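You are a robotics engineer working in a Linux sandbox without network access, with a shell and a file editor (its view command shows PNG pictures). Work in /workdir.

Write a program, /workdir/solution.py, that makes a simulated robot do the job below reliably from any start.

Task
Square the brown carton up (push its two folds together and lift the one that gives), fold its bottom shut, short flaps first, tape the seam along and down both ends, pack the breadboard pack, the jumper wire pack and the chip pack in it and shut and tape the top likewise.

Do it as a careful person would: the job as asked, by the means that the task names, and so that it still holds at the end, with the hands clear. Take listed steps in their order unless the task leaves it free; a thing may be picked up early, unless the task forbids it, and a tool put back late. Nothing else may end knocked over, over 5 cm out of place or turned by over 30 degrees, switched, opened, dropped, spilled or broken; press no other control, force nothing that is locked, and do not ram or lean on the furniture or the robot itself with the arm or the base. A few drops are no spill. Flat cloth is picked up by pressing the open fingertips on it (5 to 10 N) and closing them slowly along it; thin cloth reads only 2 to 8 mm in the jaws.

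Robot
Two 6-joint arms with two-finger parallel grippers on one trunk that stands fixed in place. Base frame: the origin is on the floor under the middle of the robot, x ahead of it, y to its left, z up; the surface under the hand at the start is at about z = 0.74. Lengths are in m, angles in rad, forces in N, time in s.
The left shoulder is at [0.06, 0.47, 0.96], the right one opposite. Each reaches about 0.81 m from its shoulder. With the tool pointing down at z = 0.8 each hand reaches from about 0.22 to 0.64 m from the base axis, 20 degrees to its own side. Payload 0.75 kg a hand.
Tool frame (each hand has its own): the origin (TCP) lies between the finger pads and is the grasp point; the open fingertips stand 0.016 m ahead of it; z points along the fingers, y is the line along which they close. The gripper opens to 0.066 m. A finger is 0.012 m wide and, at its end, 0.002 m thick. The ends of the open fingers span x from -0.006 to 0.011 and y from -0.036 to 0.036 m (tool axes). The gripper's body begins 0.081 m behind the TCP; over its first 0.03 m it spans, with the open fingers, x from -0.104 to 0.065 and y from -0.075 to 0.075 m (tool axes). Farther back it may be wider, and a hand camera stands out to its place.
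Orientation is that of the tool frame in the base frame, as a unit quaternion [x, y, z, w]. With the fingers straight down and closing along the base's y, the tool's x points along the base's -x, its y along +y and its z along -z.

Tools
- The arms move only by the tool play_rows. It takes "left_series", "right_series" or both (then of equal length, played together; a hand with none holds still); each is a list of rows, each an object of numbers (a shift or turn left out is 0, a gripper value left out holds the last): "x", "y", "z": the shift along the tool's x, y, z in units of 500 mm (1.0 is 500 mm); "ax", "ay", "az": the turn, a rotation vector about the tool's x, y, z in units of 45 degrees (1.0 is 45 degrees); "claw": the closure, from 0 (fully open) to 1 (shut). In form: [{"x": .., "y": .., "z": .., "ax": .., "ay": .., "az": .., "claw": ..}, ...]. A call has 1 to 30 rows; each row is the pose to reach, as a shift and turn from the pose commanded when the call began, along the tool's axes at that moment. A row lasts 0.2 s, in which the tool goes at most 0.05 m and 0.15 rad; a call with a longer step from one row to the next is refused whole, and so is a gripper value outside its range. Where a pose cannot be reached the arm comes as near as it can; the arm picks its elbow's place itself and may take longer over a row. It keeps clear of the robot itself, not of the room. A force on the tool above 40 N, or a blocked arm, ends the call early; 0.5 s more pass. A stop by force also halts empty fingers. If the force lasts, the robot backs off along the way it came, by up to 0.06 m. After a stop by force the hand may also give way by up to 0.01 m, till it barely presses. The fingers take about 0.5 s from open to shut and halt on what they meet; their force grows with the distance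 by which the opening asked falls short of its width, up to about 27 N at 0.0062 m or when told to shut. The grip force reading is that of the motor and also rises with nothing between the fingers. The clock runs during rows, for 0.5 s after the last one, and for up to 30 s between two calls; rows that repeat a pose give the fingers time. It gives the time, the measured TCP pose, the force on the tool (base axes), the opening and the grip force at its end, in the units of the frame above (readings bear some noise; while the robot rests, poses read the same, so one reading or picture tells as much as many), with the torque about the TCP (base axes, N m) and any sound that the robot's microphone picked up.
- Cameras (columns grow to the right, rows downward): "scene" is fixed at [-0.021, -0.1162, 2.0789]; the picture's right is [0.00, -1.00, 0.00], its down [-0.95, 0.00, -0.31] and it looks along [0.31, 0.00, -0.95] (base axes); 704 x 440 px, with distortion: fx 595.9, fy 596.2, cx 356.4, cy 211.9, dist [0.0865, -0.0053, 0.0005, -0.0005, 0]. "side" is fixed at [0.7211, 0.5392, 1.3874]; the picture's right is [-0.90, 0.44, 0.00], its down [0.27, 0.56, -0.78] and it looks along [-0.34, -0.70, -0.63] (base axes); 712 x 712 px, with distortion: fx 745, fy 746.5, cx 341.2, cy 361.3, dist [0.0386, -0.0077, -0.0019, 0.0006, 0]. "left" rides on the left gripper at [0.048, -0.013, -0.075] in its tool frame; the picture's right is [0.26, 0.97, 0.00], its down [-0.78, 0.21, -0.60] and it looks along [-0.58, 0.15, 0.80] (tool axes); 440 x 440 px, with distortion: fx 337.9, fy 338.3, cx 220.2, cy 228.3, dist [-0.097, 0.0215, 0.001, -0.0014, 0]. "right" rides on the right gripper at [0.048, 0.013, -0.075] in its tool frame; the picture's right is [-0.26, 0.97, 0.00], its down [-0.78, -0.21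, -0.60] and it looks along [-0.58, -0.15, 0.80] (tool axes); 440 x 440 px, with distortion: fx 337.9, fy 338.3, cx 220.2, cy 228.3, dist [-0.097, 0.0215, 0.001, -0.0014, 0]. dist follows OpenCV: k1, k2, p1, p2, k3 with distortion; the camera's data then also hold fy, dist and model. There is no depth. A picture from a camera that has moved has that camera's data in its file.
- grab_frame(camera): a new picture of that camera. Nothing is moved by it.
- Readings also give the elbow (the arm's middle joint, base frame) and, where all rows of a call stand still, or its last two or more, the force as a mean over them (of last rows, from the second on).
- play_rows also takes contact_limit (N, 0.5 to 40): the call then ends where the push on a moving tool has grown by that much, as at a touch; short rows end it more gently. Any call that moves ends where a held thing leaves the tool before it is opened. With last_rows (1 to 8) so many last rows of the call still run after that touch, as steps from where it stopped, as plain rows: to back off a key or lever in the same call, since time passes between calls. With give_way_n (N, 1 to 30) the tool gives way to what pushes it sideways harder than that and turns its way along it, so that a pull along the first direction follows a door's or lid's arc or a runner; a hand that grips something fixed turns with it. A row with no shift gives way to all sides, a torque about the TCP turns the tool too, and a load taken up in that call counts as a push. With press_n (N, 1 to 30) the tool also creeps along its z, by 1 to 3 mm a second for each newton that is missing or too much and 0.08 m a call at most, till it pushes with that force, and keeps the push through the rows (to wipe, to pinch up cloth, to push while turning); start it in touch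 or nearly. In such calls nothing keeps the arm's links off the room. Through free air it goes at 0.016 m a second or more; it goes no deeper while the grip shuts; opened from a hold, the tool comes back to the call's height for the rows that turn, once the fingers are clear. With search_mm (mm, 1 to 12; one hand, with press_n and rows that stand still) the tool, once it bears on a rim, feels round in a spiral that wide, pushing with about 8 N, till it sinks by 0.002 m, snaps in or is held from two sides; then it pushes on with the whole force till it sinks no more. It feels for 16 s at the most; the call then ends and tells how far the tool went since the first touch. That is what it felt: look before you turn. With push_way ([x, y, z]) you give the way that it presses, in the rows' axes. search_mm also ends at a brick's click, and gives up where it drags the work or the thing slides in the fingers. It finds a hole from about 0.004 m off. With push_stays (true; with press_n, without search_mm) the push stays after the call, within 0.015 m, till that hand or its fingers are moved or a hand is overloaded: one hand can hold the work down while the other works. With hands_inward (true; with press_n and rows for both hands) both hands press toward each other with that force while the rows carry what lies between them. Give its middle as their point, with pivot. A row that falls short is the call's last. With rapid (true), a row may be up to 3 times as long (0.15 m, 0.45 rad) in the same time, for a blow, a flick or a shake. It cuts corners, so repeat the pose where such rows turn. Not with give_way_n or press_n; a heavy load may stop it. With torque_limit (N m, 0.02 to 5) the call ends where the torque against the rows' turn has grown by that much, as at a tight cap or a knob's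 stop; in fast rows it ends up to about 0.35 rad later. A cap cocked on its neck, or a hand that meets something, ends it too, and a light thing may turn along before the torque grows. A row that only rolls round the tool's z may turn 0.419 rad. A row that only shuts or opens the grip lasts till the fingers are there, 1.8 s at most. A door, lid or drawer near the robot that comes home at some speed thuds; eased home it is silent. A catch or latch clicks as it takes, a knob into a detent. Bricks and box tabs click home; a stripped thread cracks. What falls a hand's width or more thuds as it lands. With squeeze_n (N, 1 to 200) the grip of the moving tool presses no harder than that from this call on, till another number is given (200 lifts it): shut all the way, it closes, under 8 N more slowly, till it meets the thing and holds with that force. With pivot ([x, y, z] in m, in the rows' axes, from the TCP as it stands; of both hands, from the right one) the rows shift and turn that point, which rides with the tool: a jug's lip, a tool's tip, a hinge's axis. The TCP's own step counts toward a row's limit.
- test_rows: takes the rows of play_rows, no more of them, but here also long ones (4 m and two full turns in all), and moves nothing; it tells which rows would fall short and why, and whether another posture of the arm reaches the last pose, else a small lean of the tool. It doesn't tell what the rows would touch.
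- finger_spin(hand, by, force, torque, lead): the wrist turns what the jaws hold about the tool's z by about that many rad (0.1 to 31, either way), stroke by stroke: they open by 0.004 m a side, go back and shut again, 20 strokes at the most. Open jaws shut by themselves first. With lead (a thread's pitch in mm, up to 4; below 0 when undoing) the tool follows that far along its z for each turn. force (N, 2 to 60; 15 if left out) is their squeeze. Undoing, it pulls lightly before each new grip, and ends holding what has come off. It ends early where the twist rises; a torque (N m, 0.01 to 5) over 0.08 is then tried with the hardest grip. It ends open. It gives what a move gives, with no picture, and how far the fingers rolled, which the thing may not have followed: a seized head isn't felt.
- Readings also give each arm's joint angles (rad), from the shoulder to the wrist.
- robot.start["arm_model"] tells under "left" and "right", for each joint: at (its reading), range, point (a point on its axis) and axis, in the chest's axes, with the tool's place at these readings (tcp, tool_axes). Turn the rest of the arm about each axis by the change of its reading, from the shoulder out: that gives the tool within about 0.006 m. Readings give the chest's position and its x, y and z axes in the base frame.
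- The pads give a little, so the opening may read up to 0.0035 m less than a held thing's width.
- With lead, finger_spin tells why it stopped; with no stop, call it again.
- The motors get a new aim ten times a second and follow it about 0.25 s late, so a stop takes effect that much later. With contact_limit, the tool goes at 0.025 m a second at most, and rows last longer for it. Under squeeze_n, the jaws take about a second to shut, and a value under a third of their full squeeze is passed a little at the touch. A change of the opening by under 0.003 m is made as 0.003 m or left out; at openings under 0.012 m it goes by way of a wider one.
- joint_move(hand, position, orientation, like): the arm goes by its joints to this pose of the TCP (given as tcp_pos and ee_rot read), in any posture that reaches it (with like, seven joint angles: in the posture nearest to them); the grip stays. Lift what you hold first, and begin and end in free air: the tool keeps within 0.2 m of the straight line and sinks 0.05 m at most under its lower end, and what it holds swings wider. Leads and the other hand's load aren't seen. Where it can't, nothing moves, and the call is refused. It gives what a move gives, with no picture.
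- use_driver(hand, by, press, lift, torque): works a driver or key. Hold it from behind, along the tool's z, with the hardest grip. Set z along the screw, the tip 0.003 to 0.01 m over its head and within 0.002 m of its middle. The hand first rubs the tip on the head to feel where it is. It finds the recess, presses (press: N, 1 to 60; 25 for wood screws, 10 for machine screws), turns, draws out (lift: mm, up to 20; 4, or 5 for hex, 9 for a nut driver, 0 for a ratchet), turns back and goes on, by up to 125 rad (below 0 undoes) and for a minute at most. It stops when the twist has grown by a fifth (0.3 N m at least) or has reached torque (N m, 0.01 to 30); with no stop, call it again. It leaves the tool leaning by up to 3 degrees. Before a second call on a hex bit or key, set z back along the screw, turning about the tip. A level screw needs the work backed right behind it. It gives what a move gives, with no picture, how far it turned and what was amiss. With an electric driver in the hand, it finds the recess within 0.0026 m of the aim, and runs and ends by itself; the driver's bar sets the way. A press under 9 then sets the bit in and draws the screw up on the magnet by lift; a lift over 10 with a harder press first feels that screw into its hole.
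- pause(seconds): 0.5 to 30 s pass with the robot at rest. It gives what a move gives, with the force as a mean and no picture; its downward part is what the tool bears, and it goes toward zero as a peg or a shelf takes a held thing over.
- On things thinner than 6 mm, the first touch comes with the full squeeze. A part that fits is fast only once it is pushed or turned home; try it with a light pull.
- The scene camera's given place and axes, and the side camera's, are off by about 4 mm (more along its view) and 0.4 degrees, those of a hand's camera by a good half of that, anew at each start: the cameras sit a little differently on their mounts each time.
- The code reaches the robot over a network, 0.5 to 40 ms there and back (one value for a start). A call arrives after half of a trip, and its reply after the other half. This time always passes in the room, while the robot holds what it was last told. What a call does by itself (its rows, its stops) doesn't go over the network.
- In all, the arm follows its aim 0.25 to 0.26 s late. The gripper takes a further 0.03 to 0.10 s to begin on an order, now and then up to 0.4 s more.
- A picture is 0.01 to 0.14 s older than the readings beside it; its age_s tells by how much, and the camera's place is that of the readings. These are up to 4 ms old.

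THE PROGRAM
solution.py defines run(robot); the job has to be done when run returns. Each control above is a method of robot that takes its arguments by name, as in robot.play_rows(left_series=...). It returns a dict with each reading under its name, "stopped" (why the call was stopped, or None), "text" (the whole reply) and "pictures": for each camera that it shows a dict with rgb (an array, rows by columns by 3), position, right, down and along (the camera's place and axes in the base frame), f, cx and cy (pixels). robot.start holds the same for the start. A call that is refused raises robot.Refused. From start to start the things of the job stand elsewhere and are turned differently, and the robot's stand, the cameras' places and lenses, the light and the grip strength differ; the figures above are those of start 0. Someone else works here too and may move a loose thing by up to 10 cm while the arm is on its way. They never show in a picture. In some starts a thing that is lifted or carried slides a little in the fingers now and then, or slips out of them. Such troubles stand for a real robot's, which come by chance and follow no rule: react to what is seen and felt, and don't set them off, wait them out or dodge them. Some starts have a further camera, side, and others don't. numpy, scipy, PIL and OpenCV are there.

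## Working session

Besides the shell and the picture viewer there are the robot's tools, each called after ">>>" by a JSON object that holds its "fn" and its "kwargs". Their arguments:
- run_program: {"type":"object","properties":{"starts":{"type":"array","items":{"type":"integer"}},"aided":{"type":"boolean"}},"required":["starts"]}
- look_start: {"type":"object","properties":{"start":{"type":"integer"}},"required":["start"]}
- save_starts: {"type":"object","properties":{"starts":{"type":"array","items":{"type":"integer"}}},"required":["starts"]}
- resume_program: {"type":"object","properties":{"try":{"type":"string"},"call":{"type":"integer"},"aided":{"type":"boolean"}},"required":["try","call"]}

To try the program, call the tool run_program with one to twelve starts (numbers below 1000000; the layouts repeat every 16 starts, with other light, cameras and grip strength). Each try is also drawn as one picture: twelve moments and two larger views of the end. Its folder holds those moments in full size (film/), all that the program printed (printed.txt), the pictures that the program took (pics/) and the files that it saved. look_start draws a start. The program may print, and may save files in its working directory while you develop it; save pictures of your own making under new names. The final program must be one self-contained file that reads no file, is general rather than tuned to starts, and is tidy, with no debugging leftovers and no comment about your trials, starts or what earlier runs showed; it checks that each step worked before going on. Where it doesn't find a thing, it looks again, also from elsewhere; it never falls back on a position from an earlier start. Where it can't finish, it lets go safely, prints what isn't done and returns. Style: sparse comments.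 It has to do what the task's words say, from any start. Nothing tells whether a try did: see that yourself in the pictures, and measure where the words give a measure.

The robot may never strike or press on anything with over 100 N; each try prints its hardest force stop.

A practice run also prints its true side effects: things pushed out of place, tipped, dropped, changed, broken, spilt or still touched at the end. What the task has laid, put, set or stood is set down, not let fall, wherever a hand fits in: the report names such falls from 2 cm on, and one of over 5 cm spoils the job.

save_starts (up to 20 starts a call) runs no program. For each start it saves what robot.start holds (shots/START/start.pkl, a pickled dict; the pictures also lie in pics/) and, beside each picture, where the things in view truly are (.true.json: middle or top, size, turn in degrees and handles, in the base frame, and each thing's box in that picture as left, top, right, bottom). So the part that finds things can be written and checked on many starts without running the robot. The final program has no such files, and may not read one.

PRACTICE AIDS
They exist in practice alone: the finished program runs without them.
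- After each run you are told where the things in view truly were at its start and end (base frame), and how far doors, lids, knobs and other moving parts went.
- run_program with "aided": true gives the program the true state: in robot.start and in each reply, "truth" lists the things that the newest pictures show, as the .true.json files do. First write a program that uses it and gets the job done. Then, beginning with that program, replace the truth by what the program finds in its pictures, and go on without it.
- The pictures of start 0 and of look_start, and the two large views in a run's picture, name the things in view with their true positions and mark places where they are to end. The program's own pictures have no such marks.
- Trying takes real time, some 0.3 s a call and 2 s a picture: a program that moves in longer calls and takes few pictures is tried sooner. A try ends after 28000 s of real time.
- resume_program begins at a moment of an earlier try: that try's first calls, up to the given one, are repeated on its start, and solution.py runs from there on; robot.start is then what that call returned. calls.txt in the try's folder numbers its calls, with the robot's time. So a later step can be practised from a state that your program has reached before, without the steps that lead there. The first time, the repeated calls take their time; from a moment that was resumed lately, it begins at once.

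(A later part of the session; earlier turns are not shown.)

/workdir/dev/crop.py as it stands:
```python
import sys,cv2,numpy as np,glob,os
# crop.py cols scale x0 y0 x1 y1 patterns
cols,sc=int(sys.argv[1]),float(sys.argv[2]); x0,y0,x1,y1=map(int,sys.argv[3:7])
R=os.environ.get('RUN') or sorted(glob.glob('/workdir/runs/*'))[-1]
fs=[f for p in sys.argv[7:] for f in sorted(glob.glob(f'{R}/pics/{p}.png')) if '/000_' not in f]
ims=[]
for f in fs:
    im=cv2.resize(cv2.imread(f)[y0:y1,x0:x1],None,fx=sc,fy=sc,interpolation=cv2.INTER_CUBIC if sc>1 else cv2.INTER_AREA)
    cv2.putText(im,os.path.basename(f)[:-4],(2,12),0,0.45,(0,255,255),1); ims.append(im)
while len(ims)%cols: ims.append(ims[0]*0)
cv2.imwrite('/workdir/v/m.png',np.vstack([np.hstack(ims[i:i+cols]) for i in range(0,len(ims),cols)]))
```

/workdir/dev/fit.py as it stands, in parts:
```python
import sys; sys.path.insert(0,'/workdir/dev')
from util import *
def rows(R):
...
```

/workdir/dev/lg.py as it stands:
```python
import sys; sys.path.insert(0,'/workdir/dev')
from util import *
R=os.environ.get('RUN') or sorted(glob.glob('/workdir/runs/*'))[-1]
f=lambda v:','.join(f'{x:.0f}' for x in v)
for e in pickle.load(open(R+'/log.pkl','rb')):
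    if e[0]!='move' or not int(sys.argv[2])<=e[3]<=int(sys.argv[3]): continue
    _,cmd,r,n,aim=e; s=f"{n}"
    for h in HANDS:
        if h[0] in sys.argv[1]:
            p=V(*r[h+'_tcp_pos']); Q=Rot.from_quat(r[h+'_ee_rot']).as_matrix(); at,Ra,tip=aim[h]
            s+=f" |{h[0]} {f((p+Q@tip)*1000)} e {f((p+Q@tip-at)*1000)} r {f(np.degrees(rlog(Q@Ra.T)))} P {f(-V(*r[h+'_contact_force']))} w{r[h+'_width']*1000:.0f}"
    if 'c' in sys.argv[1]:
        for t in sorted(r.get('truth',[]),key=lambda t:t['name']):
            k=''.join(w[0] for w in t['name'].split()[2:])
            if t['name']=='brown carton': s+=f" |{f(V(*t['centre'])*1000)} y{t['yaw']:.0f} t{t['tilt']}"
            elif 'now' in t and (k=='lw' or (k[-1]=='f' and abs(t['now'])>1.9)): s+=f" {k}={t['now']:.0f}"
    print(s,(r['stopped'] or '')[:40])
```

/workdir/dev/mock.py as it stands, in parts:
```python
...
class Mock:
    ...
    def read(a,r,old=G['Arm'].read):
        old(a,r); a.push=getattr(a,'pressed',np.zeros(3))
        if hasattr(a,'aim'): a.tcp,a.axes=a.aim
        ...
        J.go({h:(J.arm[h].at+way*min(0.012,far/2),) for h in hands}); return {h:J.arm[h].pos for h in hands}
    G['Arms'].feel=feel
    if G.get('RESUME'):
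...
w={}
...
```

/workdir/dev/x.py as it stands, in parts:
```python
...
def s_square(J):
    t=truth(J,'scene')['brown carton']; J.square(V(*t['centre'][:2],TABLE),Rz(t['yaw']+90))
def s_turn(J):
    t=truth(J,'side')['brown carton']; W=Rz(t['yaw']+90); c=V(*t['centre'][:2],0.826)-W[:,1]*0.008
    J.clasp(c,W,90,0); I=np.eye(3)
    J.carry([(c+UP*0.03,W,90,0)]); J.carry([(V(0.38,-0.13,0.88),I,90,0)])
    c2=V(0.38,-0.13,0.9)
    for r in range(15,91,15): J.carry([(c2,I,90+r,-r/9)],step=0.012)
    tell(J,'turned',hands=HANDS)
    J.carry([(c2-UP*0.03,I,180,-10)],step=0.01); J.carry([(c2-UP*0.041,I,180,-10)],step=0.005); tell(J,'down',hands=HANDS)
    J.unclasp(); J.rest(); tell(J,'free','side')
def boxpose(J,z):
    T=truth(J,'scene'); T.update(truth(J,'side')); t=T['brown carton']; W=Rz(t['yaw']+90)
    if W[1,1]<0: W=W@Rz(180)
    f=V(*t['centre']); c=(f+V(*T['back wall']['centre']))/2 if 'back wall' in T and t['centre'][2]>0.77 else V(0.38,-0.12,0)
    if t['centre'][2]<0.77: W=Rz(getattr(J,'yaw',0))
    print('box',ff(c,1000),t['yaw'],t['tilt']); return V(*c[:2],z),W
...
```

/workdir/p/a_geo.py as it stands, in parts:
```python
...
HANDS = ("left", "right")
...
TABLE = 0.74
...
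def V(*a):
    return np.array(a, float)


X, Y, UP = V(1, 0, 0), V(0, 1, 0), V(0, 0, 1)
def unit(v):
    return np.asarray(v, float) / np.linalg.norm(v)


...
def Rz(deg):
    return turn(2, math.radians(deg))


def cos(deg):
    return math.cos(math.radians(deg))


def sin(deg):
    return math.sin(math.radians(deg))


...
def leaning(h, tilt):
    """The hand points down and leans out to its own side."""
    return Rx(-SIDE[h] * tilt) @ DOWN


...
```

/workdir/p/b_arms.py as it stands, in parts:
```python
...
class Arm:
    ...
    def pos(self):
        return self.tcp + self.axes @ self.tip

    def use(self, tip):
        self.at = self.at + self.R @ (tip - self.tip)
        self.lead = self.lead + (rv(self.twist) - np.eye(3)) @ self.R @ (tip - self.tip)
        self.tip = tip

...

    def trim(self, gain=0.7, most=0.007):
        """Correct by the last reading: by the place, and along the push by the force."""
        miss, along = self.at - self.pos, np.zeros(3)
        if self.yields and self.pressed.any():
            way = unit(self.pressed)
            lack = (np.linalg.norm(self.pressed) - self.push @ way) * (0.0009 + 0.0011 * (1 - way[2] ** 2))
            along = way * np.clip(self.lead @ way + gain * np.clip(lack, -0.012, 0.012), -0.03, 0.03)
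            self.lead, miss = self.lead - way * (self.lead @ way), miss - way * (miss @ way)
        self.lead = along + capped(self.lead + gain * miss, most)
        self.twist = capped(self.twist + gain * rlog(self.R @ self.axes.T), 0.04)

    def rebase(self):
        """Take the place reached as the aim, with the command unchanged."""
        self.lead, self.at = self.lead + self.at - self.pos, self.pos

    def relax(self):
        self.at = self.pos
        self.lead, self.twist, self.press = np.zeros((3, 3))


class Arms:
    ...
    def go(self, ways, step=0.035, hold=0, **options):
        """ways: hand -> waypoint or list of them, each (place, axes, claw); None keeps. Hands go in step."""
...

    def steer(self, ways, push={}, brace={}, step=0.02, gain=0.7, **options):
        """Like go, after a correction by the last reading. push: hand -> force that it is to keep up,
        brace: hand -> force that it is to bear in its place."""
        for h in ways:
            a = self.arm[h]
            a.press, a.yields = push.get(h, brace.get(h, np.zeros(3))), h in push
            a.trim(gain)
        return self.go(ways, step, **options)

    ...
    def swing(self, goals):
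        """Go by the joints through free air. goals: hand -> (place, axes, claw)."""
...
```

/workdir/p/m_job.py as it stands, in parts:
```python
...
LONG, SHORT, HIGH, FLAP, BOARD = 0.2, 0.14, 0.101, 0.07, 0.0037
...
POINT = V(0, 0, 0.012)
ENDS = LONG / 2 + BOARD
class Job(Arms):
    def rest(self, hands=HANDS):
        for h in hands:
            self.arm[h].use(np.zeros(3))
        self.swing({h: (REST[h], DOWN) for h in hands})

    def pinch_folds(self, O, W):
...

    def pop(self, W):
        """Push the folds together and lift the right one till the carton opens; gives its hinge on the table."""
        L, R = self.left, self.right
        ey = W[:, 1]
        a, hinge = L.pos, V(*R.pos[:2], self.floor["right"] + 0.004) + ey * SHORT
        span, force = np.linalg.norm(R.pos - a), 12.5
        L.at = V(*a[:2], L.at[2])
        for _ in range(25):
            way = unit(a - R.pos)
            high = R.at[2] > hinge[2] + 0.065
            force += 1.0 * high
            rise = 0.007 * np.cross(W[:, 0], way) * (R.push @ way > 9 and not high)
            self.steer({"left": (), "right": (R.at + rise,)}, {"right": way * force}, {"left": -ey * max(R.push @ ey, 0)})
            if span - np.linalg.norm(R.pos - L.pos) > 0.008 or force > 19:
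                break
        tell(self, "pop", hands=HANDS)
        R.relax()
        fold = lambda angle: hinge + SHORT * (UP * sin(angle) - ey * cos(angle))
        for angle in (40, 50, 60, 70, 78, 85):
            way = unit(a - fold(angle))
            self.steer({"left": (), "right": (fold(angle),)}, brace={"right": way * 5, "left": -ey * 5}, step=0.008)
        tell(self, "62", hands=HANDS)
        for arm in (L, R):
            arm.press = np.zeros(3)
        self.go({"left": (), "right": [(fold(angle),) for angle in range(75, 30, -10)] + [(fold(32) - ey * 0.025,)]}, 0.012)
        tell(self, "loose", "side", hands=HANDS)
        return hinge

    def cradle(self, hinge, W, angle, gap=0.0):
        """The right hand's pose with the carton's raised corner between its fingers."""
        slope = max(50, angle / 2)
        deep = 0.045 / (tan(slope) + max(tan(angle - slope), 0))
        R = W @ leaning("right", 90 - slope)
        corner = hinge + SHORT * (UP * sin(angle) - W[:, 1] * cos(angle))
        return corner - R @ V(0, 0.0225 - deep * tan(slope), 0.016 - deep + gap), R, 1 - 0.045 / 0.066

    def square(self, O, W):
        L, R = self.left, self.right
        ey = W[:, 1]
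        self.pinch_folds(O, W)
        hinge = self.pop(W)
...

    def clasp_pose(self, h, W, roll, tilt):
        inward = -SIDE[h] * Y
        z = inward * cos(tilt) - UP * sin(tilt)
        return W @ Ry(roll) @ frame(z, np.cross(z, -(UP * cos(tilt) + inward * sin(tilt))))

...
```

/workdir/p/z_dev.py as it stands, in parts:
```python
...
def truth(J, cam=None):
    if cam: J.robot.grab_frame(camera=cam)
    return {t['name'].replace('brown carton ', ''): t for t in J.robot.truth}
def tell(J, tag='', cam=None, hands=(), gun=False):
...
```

>>> {"fn": "run_program", "kwargs": {"starts": [6], "aided": true}}

```text
start 6: the program ran to its end; ended at 70 s after 62 calls; force stops 0; side effects: none; picture: runs/036_start6/film.png
truly, at the start (base frame, m): brown carton middle [0.311, -0.117, 0.742], turned -91.0 degrees; breadboard pack middle [0.513, 0.094, 0.75], turned -108.0 degrees; brown carton inside top [0.267, -0.116, 0.813], turned -91.0 degrees; jumper wire pack middle [0.334, 0.111, 0.753], turned 100.0 degrees; chip pack middle [0.224, 0.051, 0.752], turned 103.0 degrees; brown carton back wall middle [0.308, -0.257, 0.751], turned to 178.0 degrees (shut 90.0, open 0.0); brown carton back top flap middle [0.395, -0.259, 0.751], turned to 0.0 degrees (shut 90.0, open 0.0); brown carton back bottom flap middle [0.222, -0.255, 0.751], turned to 0.0 degrees (shut 90.0, open 0.0); brown carton front top flap middle [0.398, -0.119, 0.742], turned to 0.0 degrees (shut 90.0, open 0.0); brown carton left wall middle [0.312, -0.087, 0.748], turned to 2.0 degrees (shut 90.0, open 0.0); brown carton left top flap middle [0.394, -0.089, 0.748], turned to 0.0 degrees (shut 90.0, open 0.0); brown carton front bottom flap middle [0.225, -0.115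, 0.742], turned to 0.0 degrees (shut 90.0, open 0.0); brown carton left bottom flap middle [0.23, -0.085, 0.748], turned to 0.0 degrees (shut 90.0, open 0.0); red tape gun middle [0.502, -0.425, 0.769], turned 23.0 degrees; red meter lead middle [0.57, 0.408, 0.806]; black meter lead middle [0.577, 0.406, 0.806]
truly, at the end (base frame, m): brown carton middle [0.322, 0.005, 0.742], turned -94.0 degrees; breadboard pack middle [0.513, 0.094, 0.75], turned -108.0 degrees; brown carton inside top [0.278, 0.009, 0.813], turned -94.0 degrees; jumper wire pack middle [0.346, 0.16, 0.753], turned 89.0 degrees; chip pack middle [0.233, 0.153, 0.752], turned 86.0 degrees; brown carton left wall middle [0.325, 0.047, 0.782], turned to 31.6 degrees (shut 90.0, open 0.0); brown carton left bottom flap middle [0.243, 0.053, 0.782], turned to 0.0 degrees (shut 90.0, open 0.0); red tape gun middle [0.502, -0.425, 0.769], turned 23.0 degrees; brown carton left top flap middle [0.407, 0.041, 0.782], turned to 0.1 degrees (shut 90.0, open 0.0); brown carton back wall middle [0.314, -0.113, 0.819], turned to 148.4 degrees (shut 90.0, open 0.0); brown carton right top flap middle [0.393, -0.161, 0.779], turned to -0.0 degrees (shut 90.0, open 0.0); brown carton right bottom flap middle [0.228, -0.149, 0.779], turned to -0.0 degrees (shut 90.0, open 0.0); brown carton back top flap middle [0.4, -0.12, 0.819], turned to 0.0 degrees (shut 90.0, open 0.0); red meter lead middle [0.57, 0.408, 0.806]; brown carton back bottom flap middle [0.227, -0.107, 0.819], turned to 0.0 degrees (shut 90.0, open 0.0); black meter lead middle [0.577, 0.406, 0.806]
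truly, parts that move: brown carton back wall turns from 90 (shut) to 0 (open) degrees: 178 at the start, 95 to 178 on the way, 148.4 at the end; brown carton back top flap turns from 90 (shut) to 0 (open) degrees: 0 at the start, 0 to 0 on the way, 0 at the end; brown carton back bottom flap turns from 90 (shut) to 0 (open) degrees: 0 at the start, 0 to 0 on the way, 0 at the end; brown carton front top flap turns from 90 (shut) to 0 (open) degrees: 0 at the start, 0 to 1.1 on the way, 0.7 at the end; brown carton left wall turns from 90 (shut) to 0 (open) degrees: 2 at the start, 2 to 85 on the way, 31.6 at the end; brown carton left top flap turns from 90 (shut) to 0 (open) degrees: 0 at the start, 0 to 0.1 on the way, 0.1 at the end; brown carton front bottom flap turns from 90 (shut) to 0 (open) degrees: 0 at the start, 0 to 0.8 on the way, 0.8 at the end; brown carton left bottom flap turns from 90 (shut) to 0 (open) degrees: 0 at the start, 0 to 0 on the way, 0 at the end
<pop@29> lw=25 | 310,-115,742 y-91 t0 | L 314,-17,744 e -1,0,-0 P -2,-7,2 | R 305,-344,807 e -2,7,-1 P 1,10,-0 
<62@35> lw=84 | 314,-115,743 y-93 t1 | L 319,-15,744 e 4,2,-0 P 1,-6,1 | R 309,-233,887 e -0,-2,-0 P 4,7,-10 
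<loose@37> lw=32 | 316,-114,742 y-93 t0 | L 321,-14,744 e 6,2,-0 P 1,-2,-0 | R 307,-366,819 e -0,-3,-3 P -1,-1,-0 
<40@40> lw=42 | 315,-114,742 y-93 t0 | L 318,-15,743 e 3,1,-2 P -3,-1,1 | R 308,-293,838 e -0,2,2 P 0,2,1 
<52@41> lw=50 | 310,-112,744 y-92 t1 | L 312,-13,744 e -2,4,-8 P -1,0,5 | R 308,-276,856 e -1,-0,0 P 1,2,2 
<64@42> lw=57 | 316,-125,752 y-93 t1 | L 320,-27,752 e 6,6,-0 P 2,-9,2 | R 311,-278,872 e 2,-3,0 P 0,7,-0 
<75@43> lw=66 | 315,-143,748 y-94 t2 | L 319,-45,746 e 5,8,-6 P 2,-11,3 | R 310,-278,882 e 1,-1,1 P -0,9,-3 
<85@44> lw=75 | 315,-160,748 y-94 t2 | L 321,-63,745 e 7,8,-7 P 2,-11,5 | R 312,-278,887 e 3,-2,2 P 2,8,-2 
<94@45> lw=84 | 319,-172,743 y-97 t1 | L 329,-74,746 e 16,12,-7 P 2,-20,2 | R 312,-280,884 e 3,-5,-2 P 4,14,-8 
<press@49> lw=85 | 318,-176,744 y-97 t1 | L 327,-78,748 e 13,8,-5 P 1,-12,1 | R 309,-283,884 e 0,-8,-1 P 1,11,1 
STOP@50 stopped in row 4 (right hand): the held thing left the tool; the comma
<100@52> lw=51 | 318,-81,742 y-95 t0 | R 307,-264,874 e -2,-1,-9 P 1,1,-1 
<107@53> lw=47 | 317,-61,742 y-94 t0 | R 306,-248,866 e -3,-1,-15 P 1,2,-1 
<114@54> lw=44 | 317,-47,742 y-94 t0 | R 308,-235,857 e -1,-2,-20 P 1,2,-0 
<121@55> lw=43 | 317,-37,742 y-93 t0 | R 309,-220,846 e -1,-2,-25 P 2,2,-2 
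<128@56> lw=35 | 319,-13,742 y-93 t0 | R 310,-207,833 e -0,-2,-29 P 2,2,-2 
<134@57> lw=29 | 321,7,742 y-94 t0 | R 309,-196,821 e -1,-2,-33 P 2,2,-2 
<137@58> lw=25 | 323,16,742 y-94 t0 | R 312,-191,813 e 1,-2,-37 P 2,3,-1 
<square@62> lw=32 | 322,5,742 y-94 t0
```

```bash
cd /workdir; cat > /tmp/f.py <<'EOF'
import sys; sys.path.insert(0,'/workdir/dev')
from fit import *
im=np.full((700,1260,3),255,np.uint8)
for R in sorted(glob.glob('/workdir/runs/0[23]*_start6')):
  try: D=rows(R)
  except Exception as e: continue
  for h,d in D.items():
    if not len(d): continue
    for j in range(6):
        ox,oy=210+420*(j%3),175+350*(j//3); sx=(3000,3000,3000,3000,3000,2000)[j]; sy=(30,20,25,50,40,300)[j]
        cv2.line(im,(ox-200,oy),(ox+200,oy),(200,200,200)); cv2.line(im,(ox,oy-170),(ox,oy+170),(200,200,200))
        cv2.putText(im,f'j{j} x:+-{200/sx*1000:.0f}mrad y:+-{170/sy:.1f}Nm',(ox-200,oy-155),0,0.45,(0,0,0))
        for r in d:
            c=(0,0,255) if r[12+j]>0.003 else (255,0,0) if r[12+j]<-0.003 else (0,160,0)
            if h=='right' and abs(r[j]*sx)<200 and abs(r[6+j]*sy)<170: cv2.circle(im,(int(ox+r[j]*sx),int(oy-r[6+j]*sy)),2,c,-1)
cv2.imwrite('/workdir/v/m.png',im)
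EOF
python3 /tmp/f.py
```

```text
(no output)
```

View /workdir/v/m.png

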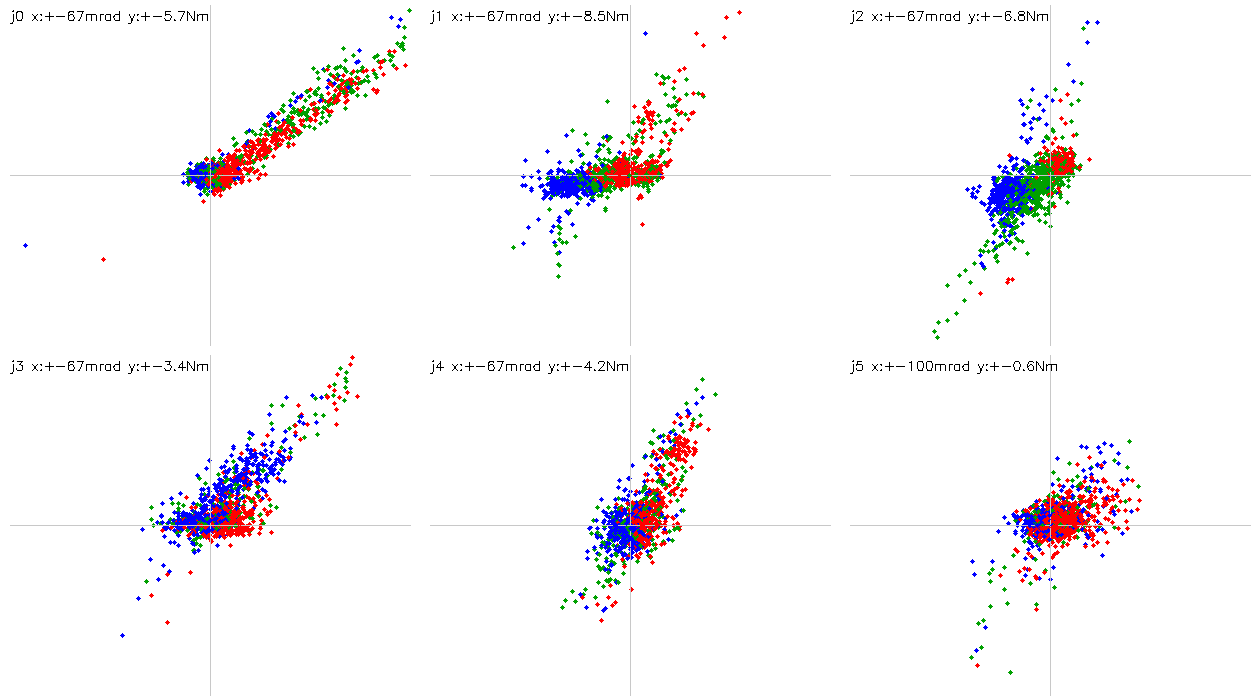

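```bash
cd /workdir
python3 - <<'EOF'
s=open('p/b_arms.py').read()
s=s.replace("def trim(self, gain=0.7, most=0.007):","def trim(self, by_force=True, gain=0.7, most=0.007):")
s=s.replace("lack = (np.linalg.norm(self.pressed) - self.push @ way) * (0.0009 + 0.0011 * (1 - way[2] ** 2))","lack = (np.linalg.norm(self.pressed) - self.push @ way) * (0.0017 - 0.0011 * way[2] ** 2) * by_force")
s=s.replace("if self.yields and self.pressed.any():\n            way = unit(self.pressed)","if self.yields:\n            way = unit(self.press)")
s=s.replace("(np.linalg.norm(self.pressed) - self.push @ way)","((self.pressed - self.push) @ way)")
s=s.replace("step=0.02, gain=0.7, **options):","step=0.02, by_force=True, **options):").replace("a.trim(gain)","a.trim(by_force)")
open('p/b_arms.py','w').write(s)
s=open('p/m_job.py').read()
i=s.index('    def pop(self'); j=s.index('    def clasp_pose')
s=s[:i]+'''    def pop(self, W):
        """Push the folds together and lift the right one till the carton gives."""
        L, R = self.left, self.right
        ey = W[:, 1]
        span, force = np.linalg.norm(R.pos - L.pos), 12.5
        L.at = V(*L.pos[:2], L.at[2])
        for _ in range(25):
            way = unit(L.at - R.pos)
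            high = R.at[2] > self.floor["right"] + 0.069
            force += high
            rise = 0.007 * np.cross(W[:, 0], way) * (R.push @ way > 9 and not high)
            self.steer({"left": (), "right": (R.at + rise,)}, {"right": way * force}, {"left": -ey * max(R.push @ ey, 0)})
            if span - np.linalg.norm(R.pos - L.pos) > 0.008 or force > 19:
                break
        tell(self, "pop", hands=HANDS)
        R.relax()

    def square(self, O, W):
        L, R = self.left, self.right
        ey = W[:, 1]
        self.pinch_folds(O, W)
        hinge = V(*R.pos[:2], self.floor["right"] + 0.005) + ey * SHORT
        arc = lambda angle: hinge + SHORT * (UP * sin(angle) - ey * cos(angle))
        self.pop(W)
        for angle in (40, 50, 60, 70, 80, 88, 94):
            self.steer({"left": (), "right": (arc(angle), W @ leaning("right", min(33, 60 - 0.55 * angle)))},
                       brace={"right": unit(L.at - arc(angle)) * 5, "left": -ey * 4}, step=0.008)
        tell(self, "90", hands=HANDS)
        down = {"right": -UP * 12}
        R.rebase()
        self.steer({"right": (None, W @ leaning("right", -1))}, down, step=0.008, by_force=False)
        R.use(V(0, 0.033, 0.014))
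        self.steer({"right": (None, W @ leaning("right", -9))}, down, step=0.008, by_force=False)
        tell(self, "press", "side", hands=HANDS)
        L.relax()
        self.go({"left": (L.at + ey * 0.02 + UP * 0.01,)}, 0.01)
        self.go({"left": [(L.at + ey * 0.05 + UP * 0.05,), (L.at + ey * 0.12 + UP * 0.2,)]})
        top = R.at
        hinge = hinge + top - arc(94)
        for angle in (104, 114, 124, 132, 137):
            self.steer({"right": (arc(angle),)}, {"right": -UP * min(12, 40 - angle / 4)}, step=0.008, by_force=False)
            tell(self, angle, hands=["right"])
        R.relax()
        self.go({"right": [(arc(angle) + UP * (137 - angle) / 2500,) for angle in range(125, 84, -10)]}, 0.012)
        self.go({"right": (R.at + UP * 0.08,)})
        self.rest()
        tell(self, "square", "side")

    def shove(self, c, W, far):
        """Push the lying carton to the right, low on its left wall."""
        L, ey = self.left, W[:, 1]
        L.use(POINT)
        foot = V(*c[:2], TABLE + 0.018) + ey * ENDS
        self.swing({"left": (foot + ey * 0.03 + UP * 0.06, W @ leaning("left", 36), 1)})
        self.steer({"left": (foot + ey * 0.02,)})
        self.steer({"left": (foot - ey * far,)}, step=0.01)
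        self.go({"left": (L.at + ey * 0.05 + UP * 0.06,)})

'''+s[j:]
open('p/m_job.py','w').write(s)
s=open('dev/x.py').read()
s=s.replace("def s_turn(J):\n","def s_turn(J):\n    t=truth(J,'side')['brown carton']; J.shove(V(*t['centre']),Rz(t['yaw']+90),0.07); J.rest(['left'])\n").replace("[:2])\n","[:4])\n")
s=s.replace("def boxpose","def check(J,lo=70):\n    T=truth(J,'side'); w=T.get('left wall') or T.get('right wall') or T['back wall']\n    assert lo<w['now']<180-lo\ndef boxpose").replace("Rz(t['yaw']+90))\ndef s_turn","Rz(t['yaw']+90)); check(J)\ndef s_turn")
open('dev/x.py','w').write(s)
EOF
./mk dev/x.py; sed -i "s/^    G\['Arms'\].feel=feel/    G['Arms'].feel=feel; G['check']=lambda *a:0/" dev/mock.py; python3 dev/mock.py 6
```

```text
mock ok, t=105
```

>>> {"fn": "run_program", "kwargs": {"starts": [6], "aided": true}}

```text
start 6: the program ran to its end; ended at 113 s after 100 calls; force stops 0; side effects: none; picture: runs/037_start6/film.png
truly, at the start (base frame, m): brown carton middle [0.311, -0.117, 0.742], turned -91.0 degrees; breadboard pack middle [0.513, 0.094, 0.75], turned -108.0 degrees; brown carton inside top [0.267, -0.116, 0.813], turned -91.0 degrees; jumper wire pack middle [0.334, 0.111, 0.753], turned 100.0 degrees; chip pack middle [0.224, 0.051, 0.752], turned 103.0 degrees; brown carton back wall middle [0.308, -0.257, 0.751], turned to 178.0 degrees (shut 90.0, open 0.0); brown carton back top flap middle [0.395, -0.259, 0.751], turned to 0.0 degrees (shut 90.0, open 0.0); brown carton back bottom flap middle [0.222, -0.255, 0.751], turned to 0.0 degrees (shut 90.0, open 0.0); brown carton front top flap middle [0.398, -0.119, 0.742], turned to 0.0 degrees (shut 90.0, open 0.0); brown carton left wall middle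 [0.312, -0.087, 0.748], turned to 2.0 degrees (shut 90.0, open 0.0); brown carton left top flap middle [0.394, -0.089, 0.748], turned to 0.0 degrees (shut 90.0, open 0.0); brown carton front bottom flap middle [0.225, -0.115, 0.742], turned to 0.0 degrees (shut 90.0, open 0.0); brown carton left bottom flap middle [0.23, -0.085, 0.748], turned to 0.0 degrees (shut 90.0, open 0.0); red tape gun middle [0.502, -0.425, 0.769], turned 23.0 degrees; red meter lead middle [0.57, 0.408, 0.806]; black meter lead middle [0.577, 0.406, 0.806]
truly, at the end (base frame, m): brown carton middle [0.286, -0.108, 0.861], turned -89.0 degrees; breadboard pack middle [0.513, 0.094, 0.75], turned -108.0 degrees; brown carton inside top [0.358, -0.107, 0.906], turned -89.0 degrees; jumper wire pack middle [0.334, 0.111, 0.753], turned 100.0 degrees; chip pack middle [0.224, 0.051, 0.752], turned 103.0 degrees; brown carton right bottom flap middle [0.361, -0.178, 0.921], turned to 69.5 degrees (shut 90.0, open 0.0); brown carton right wall middle [0.36, -0.212, 0.861], turned to 87.2 degrees (shut 90.0, open 0.0); brown carton left wall middle [0.357, -0.008, 0.861], turned to 87.2 degrees (shut 90.0, open 0.0); brown carton left bottom flap middle [0.356, -0.042, 0.92], turned to 71.5 degrees (shut 90.0, open 0.0); brown carton front bottom flap middle [0.285, -0.108, 0.948], turned to -1.5 degrees (shut 90.0, open 0.0); brown carton right top flap middle [0.36, -0.212, 0.779], turned to -0.0 degrees (shut 90.0, open 0.0); brown carton back bottom flap middle [0.431, -0.112, 0.948], turned to -1.5 degrees (shut 90.0, open 0.0); red tape gun middle [0.502, -0.425, 0.769], turned 23.0 degrees; brown carton left top flap middle [0.357, -0.008, 0.779], turned to 0.0 degrees (shut 90.0, open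 0.0); brown carton back wall middle [0.43, -0.112, 0.861], turned to 92.8 degrees (shut 90.0, open 0.0); red meter lead middle [0.57, 0.408, 0.806]
truly, parts that move: brown carton back wall turns from 90 (shut) to 0 (open) degrees: 178 at the start, 45 to 178 on the way, 92.8 at the end; brown carton back top flap turns from 90 (shut) to 0 (open) degrees: 0 at the start, -1.1 to 2.9 on the way, -0.3 at the end; brown carton back bottom flap turns from 90 (shut) to 0 (open) degrees: 0 at the start, -1.8 to 0 on the way, -1.5 at the end; brown carton front top flap turns from 90 (shut) to 0 (open) degrees: 0 at the start, 0 to 6.3 on the way, 1.4 at the end; brown carton left wall turns from 90 (shut) to 0 (open) degrees: 2 at the start, 2 to 135.1 on the way, 87.2 at the end; brown carton left top flap turns from 90 (shut) to 0 (open) degrees: 0 at the start, 0 to 0 on the way, 0 at the end; brown carton front bottom flap turns from 90 (shut) to 0 (open) degrees: 0 at the start, -1.7 to 0.1 on the way, -1.5 at the end; brown carton left bottom flap turns from 90 (shut) to 0 (open) degrees: 0 at the start, 0 to 138.6 on the way, 71.5 at the end
<pop@33> lw=27 | 311,-117,743 y-92 t0 | L 313,-19,745 e -2,-1,-0 P -2,-6,2 | R 305,-343,813 e -2,6,-1 P 2,8,-0 
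<90@40> lw=88 | 322,-118,743 y-95 t1 | L 327,-10,743 e 12,8,-1 P -2,-12,1 | R 314,-221,887 e 5,-11,-1 P 3,14,-4 
<press@43> lw=87 | 323,-119,742 y-94 t0 | L 324,-13,744 e 9,6,-1 P -2,-4,-1 | R 318,-157,889 e 2,-2,5 P 1,8,-20 
<104@46> lw=99 | 323,-118,742 y-94 t0 | R 320,-128,888 e 4,3,8 P -3,1,-18 
<114@47> lw=117 | 311,-135,742 y-93 t0 | R 311,-103,874 e -6,5,2 P -1,-3,-9 
<124@48> lw=132 | 308,-153,742 y-93 t0 | R 308,-91,854 e -8,-4,-7 P 4,2,-2 
<132@49> lw=135 | 316,-142,742 y-94 t0 | R 318,-73,849 e 1,-2,0 P 4,6,-11 
<137@50> lw=135 | 317,-140,756 y-94 t8 | R 320,-58,852 e 3,5,12 P 4,8,-21 
<square@54> lw=84 | 316,-142,742 y-94 t0 
<turned@78> lw=89 | 293,-126,906 y-90 t90 | L 376,-24,901 e -4,2,1 P -1,-6,2 | R 379,-237,901 e -1,-3,1 P 0,6,3 
<down@80> lw=90 | 297,-126,869 y-91 t90 | L 381,-24,865 e 1,2,6 P 1,-8,-3 | R 381,-236,860 e 1,-2,1 P 1,4,-3 
<free@84> lw=87 | 292,-122,861 y-89 t90 
box 364,-125,861 -89.0 90
<90@94> ftf=5 lbf=93 lw=87 rbf=94 | 289,-116,861 y-90 t90 | L 361,-70,913 e -2,-3,3 P -2,3,-4 | R 363,-178,912 e -2,5,2 P -2,0,-5 
<110@95> ftf=6 lbf=115 lw=87 rbf=115 | 286,-116,861 y-90 t90 | L 358,-66,897 e -5,-5,0 P -3,5,-5 | R 361,-182,897 e -4,7,0 P -0,-4,-4 
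<130@97> ftf=5 lbf=139 lw=87 rbf=136 | 288,-116,861 y-90 t90 | L 359,-56,883 e -4,-3,-4 P -3,9,-3 | R 361,-193,886 e -4,4,-0 P -0,-4,-2 
<short@100> lbf=72 lw=87 rbf=70 | 286,-108,861 y-89 t90
```

```bash
cd /workdir; python3 dev/lg.py lrc 96 100 | sed 's/ r [-0-9,]*//g; s/ w[0-9]*//g' | cut -c1-170; sed -i 's/\[:4\])$/[:6])/' dev/x.py; ./mk dev/x.py 37 end yaw; python3 dev/mock.py 6
```

```text
96 |l 359,-56,883 e -4,-3,-4 P -3,9,-3 |r 361,-193,886 e -4,4,-0 P -0,-4,-2 |288,-116,861 y-90 t90 ftf=5 lbf=139 lw=87 rbf=136 
98 |l 362,-32,995 e -1,2,-11 P -1,0,1 |r 365,-220,1002 e -1,-4,-4 P -0,-0,2 |286,-108,861 y-89 t90 lbf=72 lw=87 rbf=70 
99 |l 301,249,1032 e 1,-1,2 P -2,2,-0 |r 299,-420,1034 e -1,1,4 P -2,-0,-1 |286,-108,861 y-89 t90 lbf=72 lw=87 rbf=70 
resume 037_start6 100
mock ok, t=27
```

>>> {"fn": "resume_program", "kwargs": {"try": "037_start6", "call": 100, "aided": true}}

```text
start 6: the program ran to its end; ended at 145 s after 26 calls; force stops 1, the hardest at 40 N; side effects: none; picture: runs/038_start6/film.png
truly, at the start (base frame, m): brown carton middle [0.311, -0.117, 0.742], turned -91.0 degrees; breadboard pack middle [0.513, 0.094, 0.75], turned -108.0 degrees; brown carton inside top [0.267, -0.116, 0.813], turned -91.0 degrees; jumper wire pack middle [0.334, 0.111, 0.753], turned 100.0 degrees; chip pack middle [0.224, 0.051, 0.752], turned 103.0 degrees; brown carton back wall middle [0.308, -0.257, 0.751], turned to 178.0 degrees (shut 90.0, open 0.0); brown carton back top flap middle [0.395, -0.259, 0.751], turned to 0.0 degrees (shut 90.0, open 0.0); brown carton back bottom flap middle [0.222, -0.255, 0.751], turned to 0.0 degrees (shut 90.0, open 0.0); brown carton front top flap middle [0.398, -0.119, 0.742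], turned to 0.0 degrees (shut 90.0, open 0.0); brown carton left wall middle [0.312, -0.087, 0.748], turned to 2.0 degrees (shut 90.0, open 0.0); brown carton left top flap middle [0.394, -0.089, 0.748], turned to 0.0 degrees (shut 90.0, open 0.0); brown carton front bottom flap middle [0.225, -0.115, 0.742], turned to 0.0 degrees (shut 90.0, open 0.0); brown carton left bottom flap middle [0.23, -0.085, 0.748], turned to 0.0 degrees (shut 90.0, open 0.0); red tape gun middle [0.502, -0.425, 0.769], turned 23.0 degrees; red meter lead middle [0.57, 0.408, 0.806]; black meter lead middle [0.577, 0.406, 0.806]
truly, at the end (base frame, m): brown carton middle [0.396, -0.159, 0.861], turned -27.0 degrees; breadboard pack middle [0.513, 0.094, 0.75], turned -108.0 degrees; brown carton inside top [0.429, -0.095, 0.906], turned -27.0 degrees; jumper wire pack middle [0.334, 0.111, 0.753], turned 100.0 degrees; chip pack middle [0.224, 0.051, 0.752], turned 103.0 degrees; brown carton front bottom flap middle [0.397, -0.158, 0.948], turned to 1.4 degrees (shut 90.0, open 0.0); brown carton back bottom flap middle [0.467, -0.035, 0.948], turned to 1.3 degrees (shut 90.0, open 0.0); brown carton left bottom flap middle [0.371, -0.066, 0.919], turned to 71.5 degrees (shut 90.0, open 0.0); red tape gun middle [0.502, -0.425, 0.769], turned 23.0 degrees; brown carton left wall middle [0.341, -0.05, 0.861], turned to 87.7 degrees (shut 90.0, open 0.0); brown carton right bottom flap middle [0.493, -0.127, 0.921], turned to 69.3 degrees (shut 90.0, open 0.0); brown carton back wall middle [0.467, -0.034, 0.861], turned to 92.3 degrees (shut 90.0, open 0.0); brown carton front top flap middle [0.396, -0.16, 0.775], turned to -1.3 degrees (shut 90.0, open 0.0); red meter lead middle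 [0.57, 0.408, 0.806]; black meter lead middle [0.577, 0.406, 0.806]; brown carton right wall middle [0.522, -0.144, 0.861], turned to 87.7 degrees (shut 90.0, open 0.0)
truly, parts that move: brown carton back wall turns from 90 (shut) to 0 (open) degrees: 178 at the start, 45 to 178 on the way, 92.3 at the end; brown carton back top flap turns from 90 (shut) to 0 (open) degrees: 0 at the start, -1.1 to 13.3 on the way, 6 at the end; brown carton back bottom flap turns from 90 (shut) to 0 (open) degrees: 0 at the start, -1.8 to 8.3 on the way, 1.3 at the end; brown carton front top flap turns from 90 (shut) to 0 (open) degrees: 0 at the start, -5.7 to 6.3 on the way, -1.3 at the end; brown carton left wall turns from 90 (shut) to 0 (open) degrees: 2 at the start, 2 to 135.1 on the way, 87.7 at the end; brown carton left top flap turns from 90 (shut) to 0 (open) degrees: 0 at the start, -1.4 to 0 on the way, -1.4 at the end; brown carton front bottom flap turns from 90 (shut) to 0 (open) degrees: 0 at the start, -1.7 to 9.1 on the way, 1.4 at the end; brown carton left bottom flap turns from 90 (shut) to 0 (open) degrees: 0 at the start, 0 to 138.6 on the way, 71.5 at the end
box 358,-110,861 -89.0 90
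<yawed@111> lbf=71 lw=87 rbf=69 | 313,-166,861 y-54 t90 
box 380,-120,0 -54.0 90
STOP@120 stopped in row 3 (right hand): the force on the tool passed its limit 
STOP@121 stopped in row 10 (left hand): the arm was blocked (hand on something 
<long@123> bbf=6 btf=7 fbf=7 lbf=72 lw=89 rbf=69 | 389,-157,861 y-33 t90 | L 470,-38,951 e 1,-0,-0 P -1,-1,-1 | R 389,-162,936 e 0,-1,-0 P -0,1,-1 
<long@126> lbf=72 lw=88 rbf=69 | 396,-159,861 y-27 t90
```

```bash
cd /workdir; python3 dev/lg.py lrc 114 122 | sed 's/ w[0-9]*//g' | cut -c1-200; python3 - <<'EOF'
import cv2,glob,numpy as np
fs=sorted(glob.glob('/workdir/runs/038*/film/*')); print([f.split('/')[-1] for f in fs])
EOF
python3 dev/crop.py 2 1 200 100 712 550 '*_side'
```

```text
114 |l 433,-8,1020 e -1,-1,-2 r 0,0,-0 P 2,-2,1 |r 326,-234,1021 e 0,-1,-0 r -0,-0,-0 P 2,1,2 |313,-166,861 y-54 t90 lbf=71 lw=87 rbf=69 
115 |l 451,-43,966 e 0,1,-1 r 0,0,0 P 3,-3,0 |r 309,-196,967 e -0,-0,1 r -0,-0,0 P 1,-0,-1 |313,-166,861 y-54 t90 lbf=71 lw=87 rbf=69 
116 |l 440,-52,963 e -1,-1,-3 r 0,0,-0 P 1,-0,-0 |r 320,-189,965 e 1,-1,-0 r -0,-0,0 P 3,1,-0 |322,-162,861 y-51 t90 lbf=71 lw=87 rbf=69 
117 |l 436,-55,963 e 9,6,-1 r 0,-0,1 P -3,-1,-4 |r 334,-181,964 e 2,-2,1 r -0,0,-0 P 3,5,-2 |332,-160,861 y-50 t90 bbf=4 btf=3 fbf=4 lbf=72 lw=88 rbf=69 
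118 |l 438,-55,963 e 26,17,5 r 0,-1,2 P -5,-7,-9 |r 352,-175,963 e 5,-7,4 r -0,0,-2 P 6,12,-8 |344,-162,861 y-47 t90 bbf=8 btf=6 fbf=9 lbf=72 lw=90 rbf=70 
119 |l 444,-52,962 e 45,30,14 r -0,-2,2 P -2,-18,-16 |r 369,-167,957 e 8,-9,9 r 1,-1,-0 P 11,17,-16 |360,-161,861 y-42 t91 bbf=8 btf=13 fbf=9 ftf=-6 lbf=72 lw=90 rbf=70 
120 |l 456,-45,962 e 67,44,29 r -1,-2,4 P 2,-4,-0 |r 383,-167,948 e 11,-16,15 r 1,-2,1 P 0,1,-2 |379,-162,861 y-37 t90 bbf=6 btf=9 fbf=8 lbf=72 lw=90 rbf=70 stopped in row 3 (right hand): the force
121 |l 470,-38,952 e 87,56,36 r -1,-3,7 P 2,-4,0 |r 389,-161,937 e 11,-14,21 r 2,-2,0 P 1,2,0 |389,-157,861 y-33 t90 bbf=6 btf=8 fbf=8 lbf=72 lw=89 rbf=70 stopped in row 10 (left hand): the arm
122 |l 470,-38,951 e 1,-0,-0 r -0,0,-0 P -1,-1,-1 |r 389,-162,936 e 0,-1,-0 r -0,-0,-0 P -0,1,-1 |389,-157,861 y-33 t90 bbf=6 btf=7 fbf=7 lbf=72 lw=89 rbf=69 
['00_0s.png', '01_11s.png', '02_27s.png', '03_40s.png', '04_52s.png', '05_71s.png', '06_82s.png', '07_98s.png', '08_111s.png', '09_120s.png', '10_135s.png', '11_145s.png']
```

View /workdir/v/m.png

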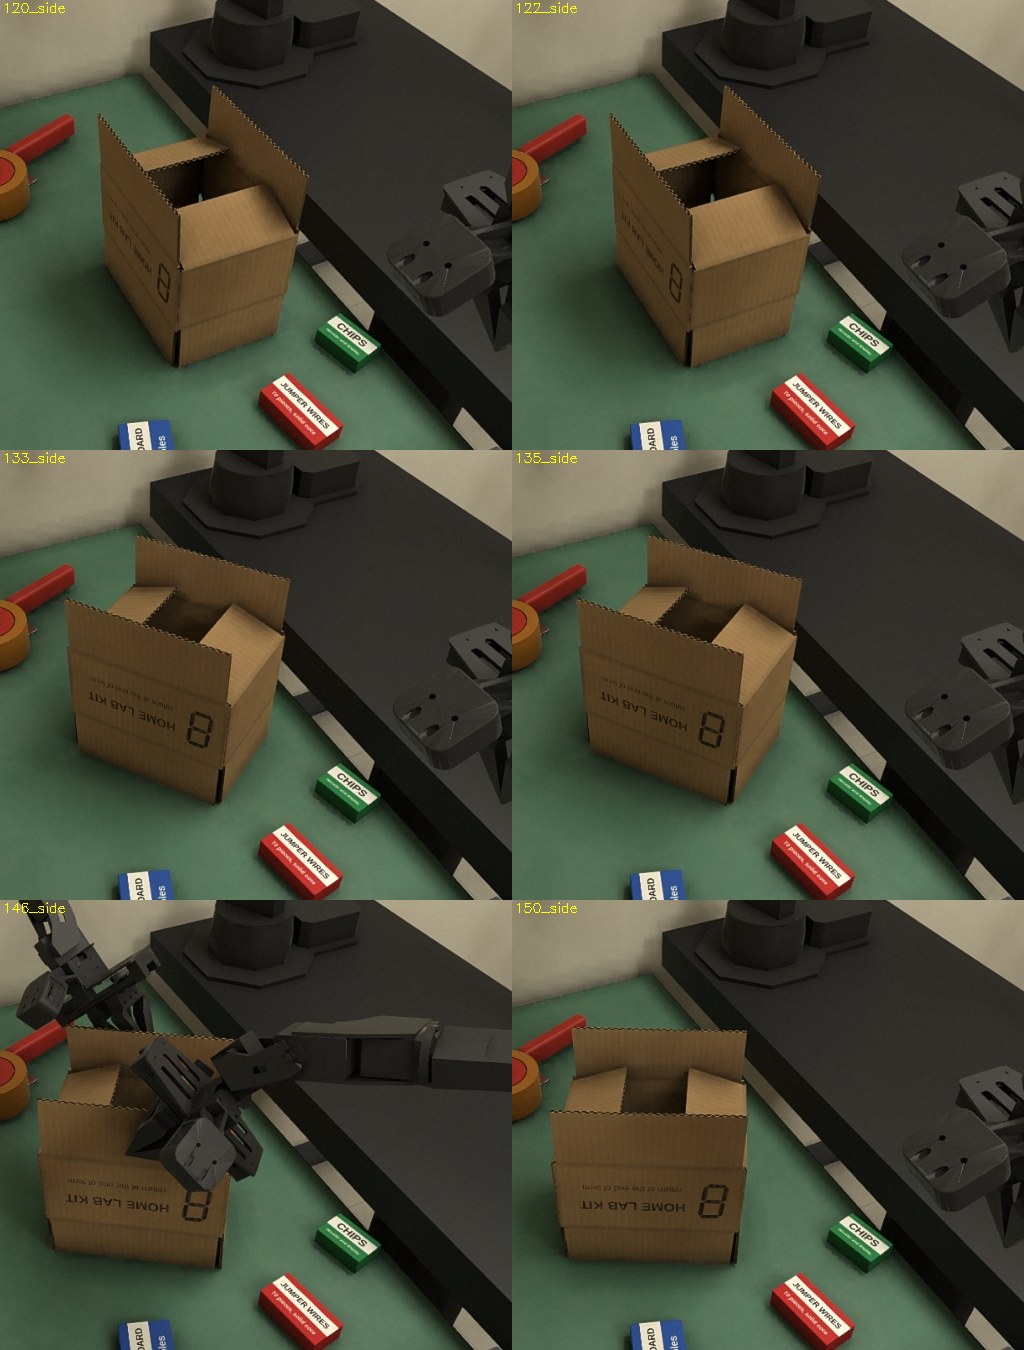

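```bash
cd /workdir; RUN=runs/032_start6 python3 dev/lg.py lrc 113 127 | sed 's/ r [-0-9,]*//g; s/ w[0-9]*//g' | cut -c1-200; RUN=runs/037_start6 python3 dev/lg.py lrc 90 98 | sed 's/ r [-0-9,]*//g; s/ w[0-9]*//g' | cut -c1-200; tail -22 runs/037_start6/calls.txt | cut -c1-80
```

```text
113 |l 312,-100,956 e -3,-1,-3 P 3,-7,-1 |r 453,-239,959 e 4,-6,0 P -5,-0,-0 |309,-216,861 y-42 t90 lbf=6 lw=75 rbf=6 
114 |l 317,-115,954 e -11,-3,0 P 7,-10,-2 |r 448,-238,956 e 11,-17,2 P -8,4,-3 |307,-218,861 y-41 t90 bbf=-2 fbf=-4 lbf=20 lw=72 rbf=16 
115 |l 328,-128,948 e -10,-6,5 P 8,-12,-5 |r 439,-226,946 e 13,-15,3 P -11,8,-4 |316,-229,861 y-41 t90 bbf=-9 fbf=-8 lbf=40 lw=77 rbf=44 
116 |l 348,-126,928 e 6,1,1 P 4,-6,-3 |r 405,-183,929 e -17,23,3 P -3,-2,-1 |329,-230,861 y-41 t90 btf=3 lbf=78 lw=87 rbf=69 
117 |l 359,-121,914 e 18,5,4 P 0,-3,-3 |r 402,-180,916 e -21,28,6 P 2,-6,-5 |341,-233,861 y-43 t90 btf=4 lbf=97 lw=91 rbf=73 
119 |l 355,-116,902 e 18,5,5 P -3,0,-4 |r 412,-190,901 e -15,22,5 P 7,-10,-4 |353,-246,861 y-42 t90 lbf=136 lw=92 rbf=83 
120 |l 347,-115,900 e 16,1,14 P -4,2,-13 |r 430,-215,886 e -3,2,0 P 4,-4,-1 |352,-246,867 y-41 t90 lbf=141 lw=93 rbf=123 
122 |l 307,-105,971 e -10,-3,-26 P -2,5,-2 |r 461,-256,991 e 14,-24,-5 P 4,2,1 |343,-228,861 y-29 t90 lbf=75 lw=90 rbf=65 
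124 |l 414,-63,995 e 2,0,-27 P -3,4,0 |r 334,-290,1014 e 3,1,-7 P -3,-0,-0 |347,-186,861 y-44 t90 lbf=75 lw=88 rbf=65 
125 |l 434,-97,993 e 0,1,27 P 3,-6,-9 |r 309,-258,966 e -1,-2,-1 P -2,-0,-0 |359,-205,861 y-45 t90 lbf=75 lw=87 rbf=65 
126 |l 430,-106,993 e 5,1,28 P 5,-9,-17 |r 313,-250,967 e -5,-3,1 P 3,1,-0 |360,-214,861 y-45 t90 bbf=3 btf=-4 lbf=75 lw=88 rbf=65 
127 |l 420,-118,991 e 7,1,28 P 5,-12,-23 |r 329,-236,962 e -1,-0,-1 P 2,0,-0 |359,-225,861 y-44 t90 bbf=8 btf=-12 ftf=4 lbf=75 lw=91 rbf=65 
90 |l 365,-28,959 e 3,3,0 P 3,-4,-0 |r 368,-223,958 e 2,-4,-0 P 3,3,0 |294,-115,861 y-89 t90 lbf=4 lw=84 rbf=4 
91 |l 369,-43,955 e 6,5,1 P 3,-8,-0 |r 371,-210,954 e 6,-8,1 P 1,6,-2 |297,-116,861 y-89 t90 btf=3 lbf=24 lw=85 rbf=22 
92 |l 368,-60,943 e 5,2,-0 P 3,-8,-2 |r 370,-192,943 e 4,-4,-1 P 2,7,-1 |295,-116,861 y-90 t90 btf=2 lbf=50 lw=86 rbf=50 
93 |l 366,-68,930 e 3,-0,4 P 2,-8,-4 |r 368,-183,930 e 3,-1,4 P 0,6,-6 |294,-116,861 y-90 t90 lbf=69 lw=86 rbf=69 
94 |l 361,-70,913 e -2,-3,3 P -2,3,-4 |r 363,-178,912 e -2,5,2 P -2,0,-5 |289,-116,861 y-90 t90 ftf=5 lbf=93 lw=87 rbf=94 
95 |l 358,-66,897 e -5,-5,0 P -3,5,-5 |r 361,-182,897 e -4,7,0 P -0,-4,-4 |286,-116,861 y-90 t90 ftf=6 lbf=115 lw=87 rbf=115 
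96 |l 359,-56,883 e -4,-3,-4 P -3,9,-3 |r 361,-193,886 e -4,4,-0 P -0,-4,-2 |288,-116,861 y-90 t90 ftf=5 lbf=139 lw=87 rbf=136 
98 |l 362,-32,995 e -1,2,-11 P -1,0,1 |r 365,-220,1002 e -1,-4,-4 P -0,-0,2 |286,-108,861 y-89 t90 lbf=72 lw=87 rbf=70 
79 90.3 s play_rows
80 91.6 s play_rows
81 92.8 s play_rows
82 94.3 s play_rows
83 98.3 s play_rows
84 98.3 s grab_frame
85 98.4 s grab_frame
86 98.4 s grab_frame
87 100.4 s play_rows
88 101.7 s play_rows
89 102.5 s play_rows
90 103.4 s play_rows
91 104.6 s play_rows
92 105.9 s play_rows
93 106.9 s play_rows
94 107.8 s play_rows
95 108.8 s play_rows
96 109.7 s play_rows
97 109.8 s grab_frame
98 111.1 s play_rows
99 113.3 s play_rows
100 113.3 s grab_frame
```

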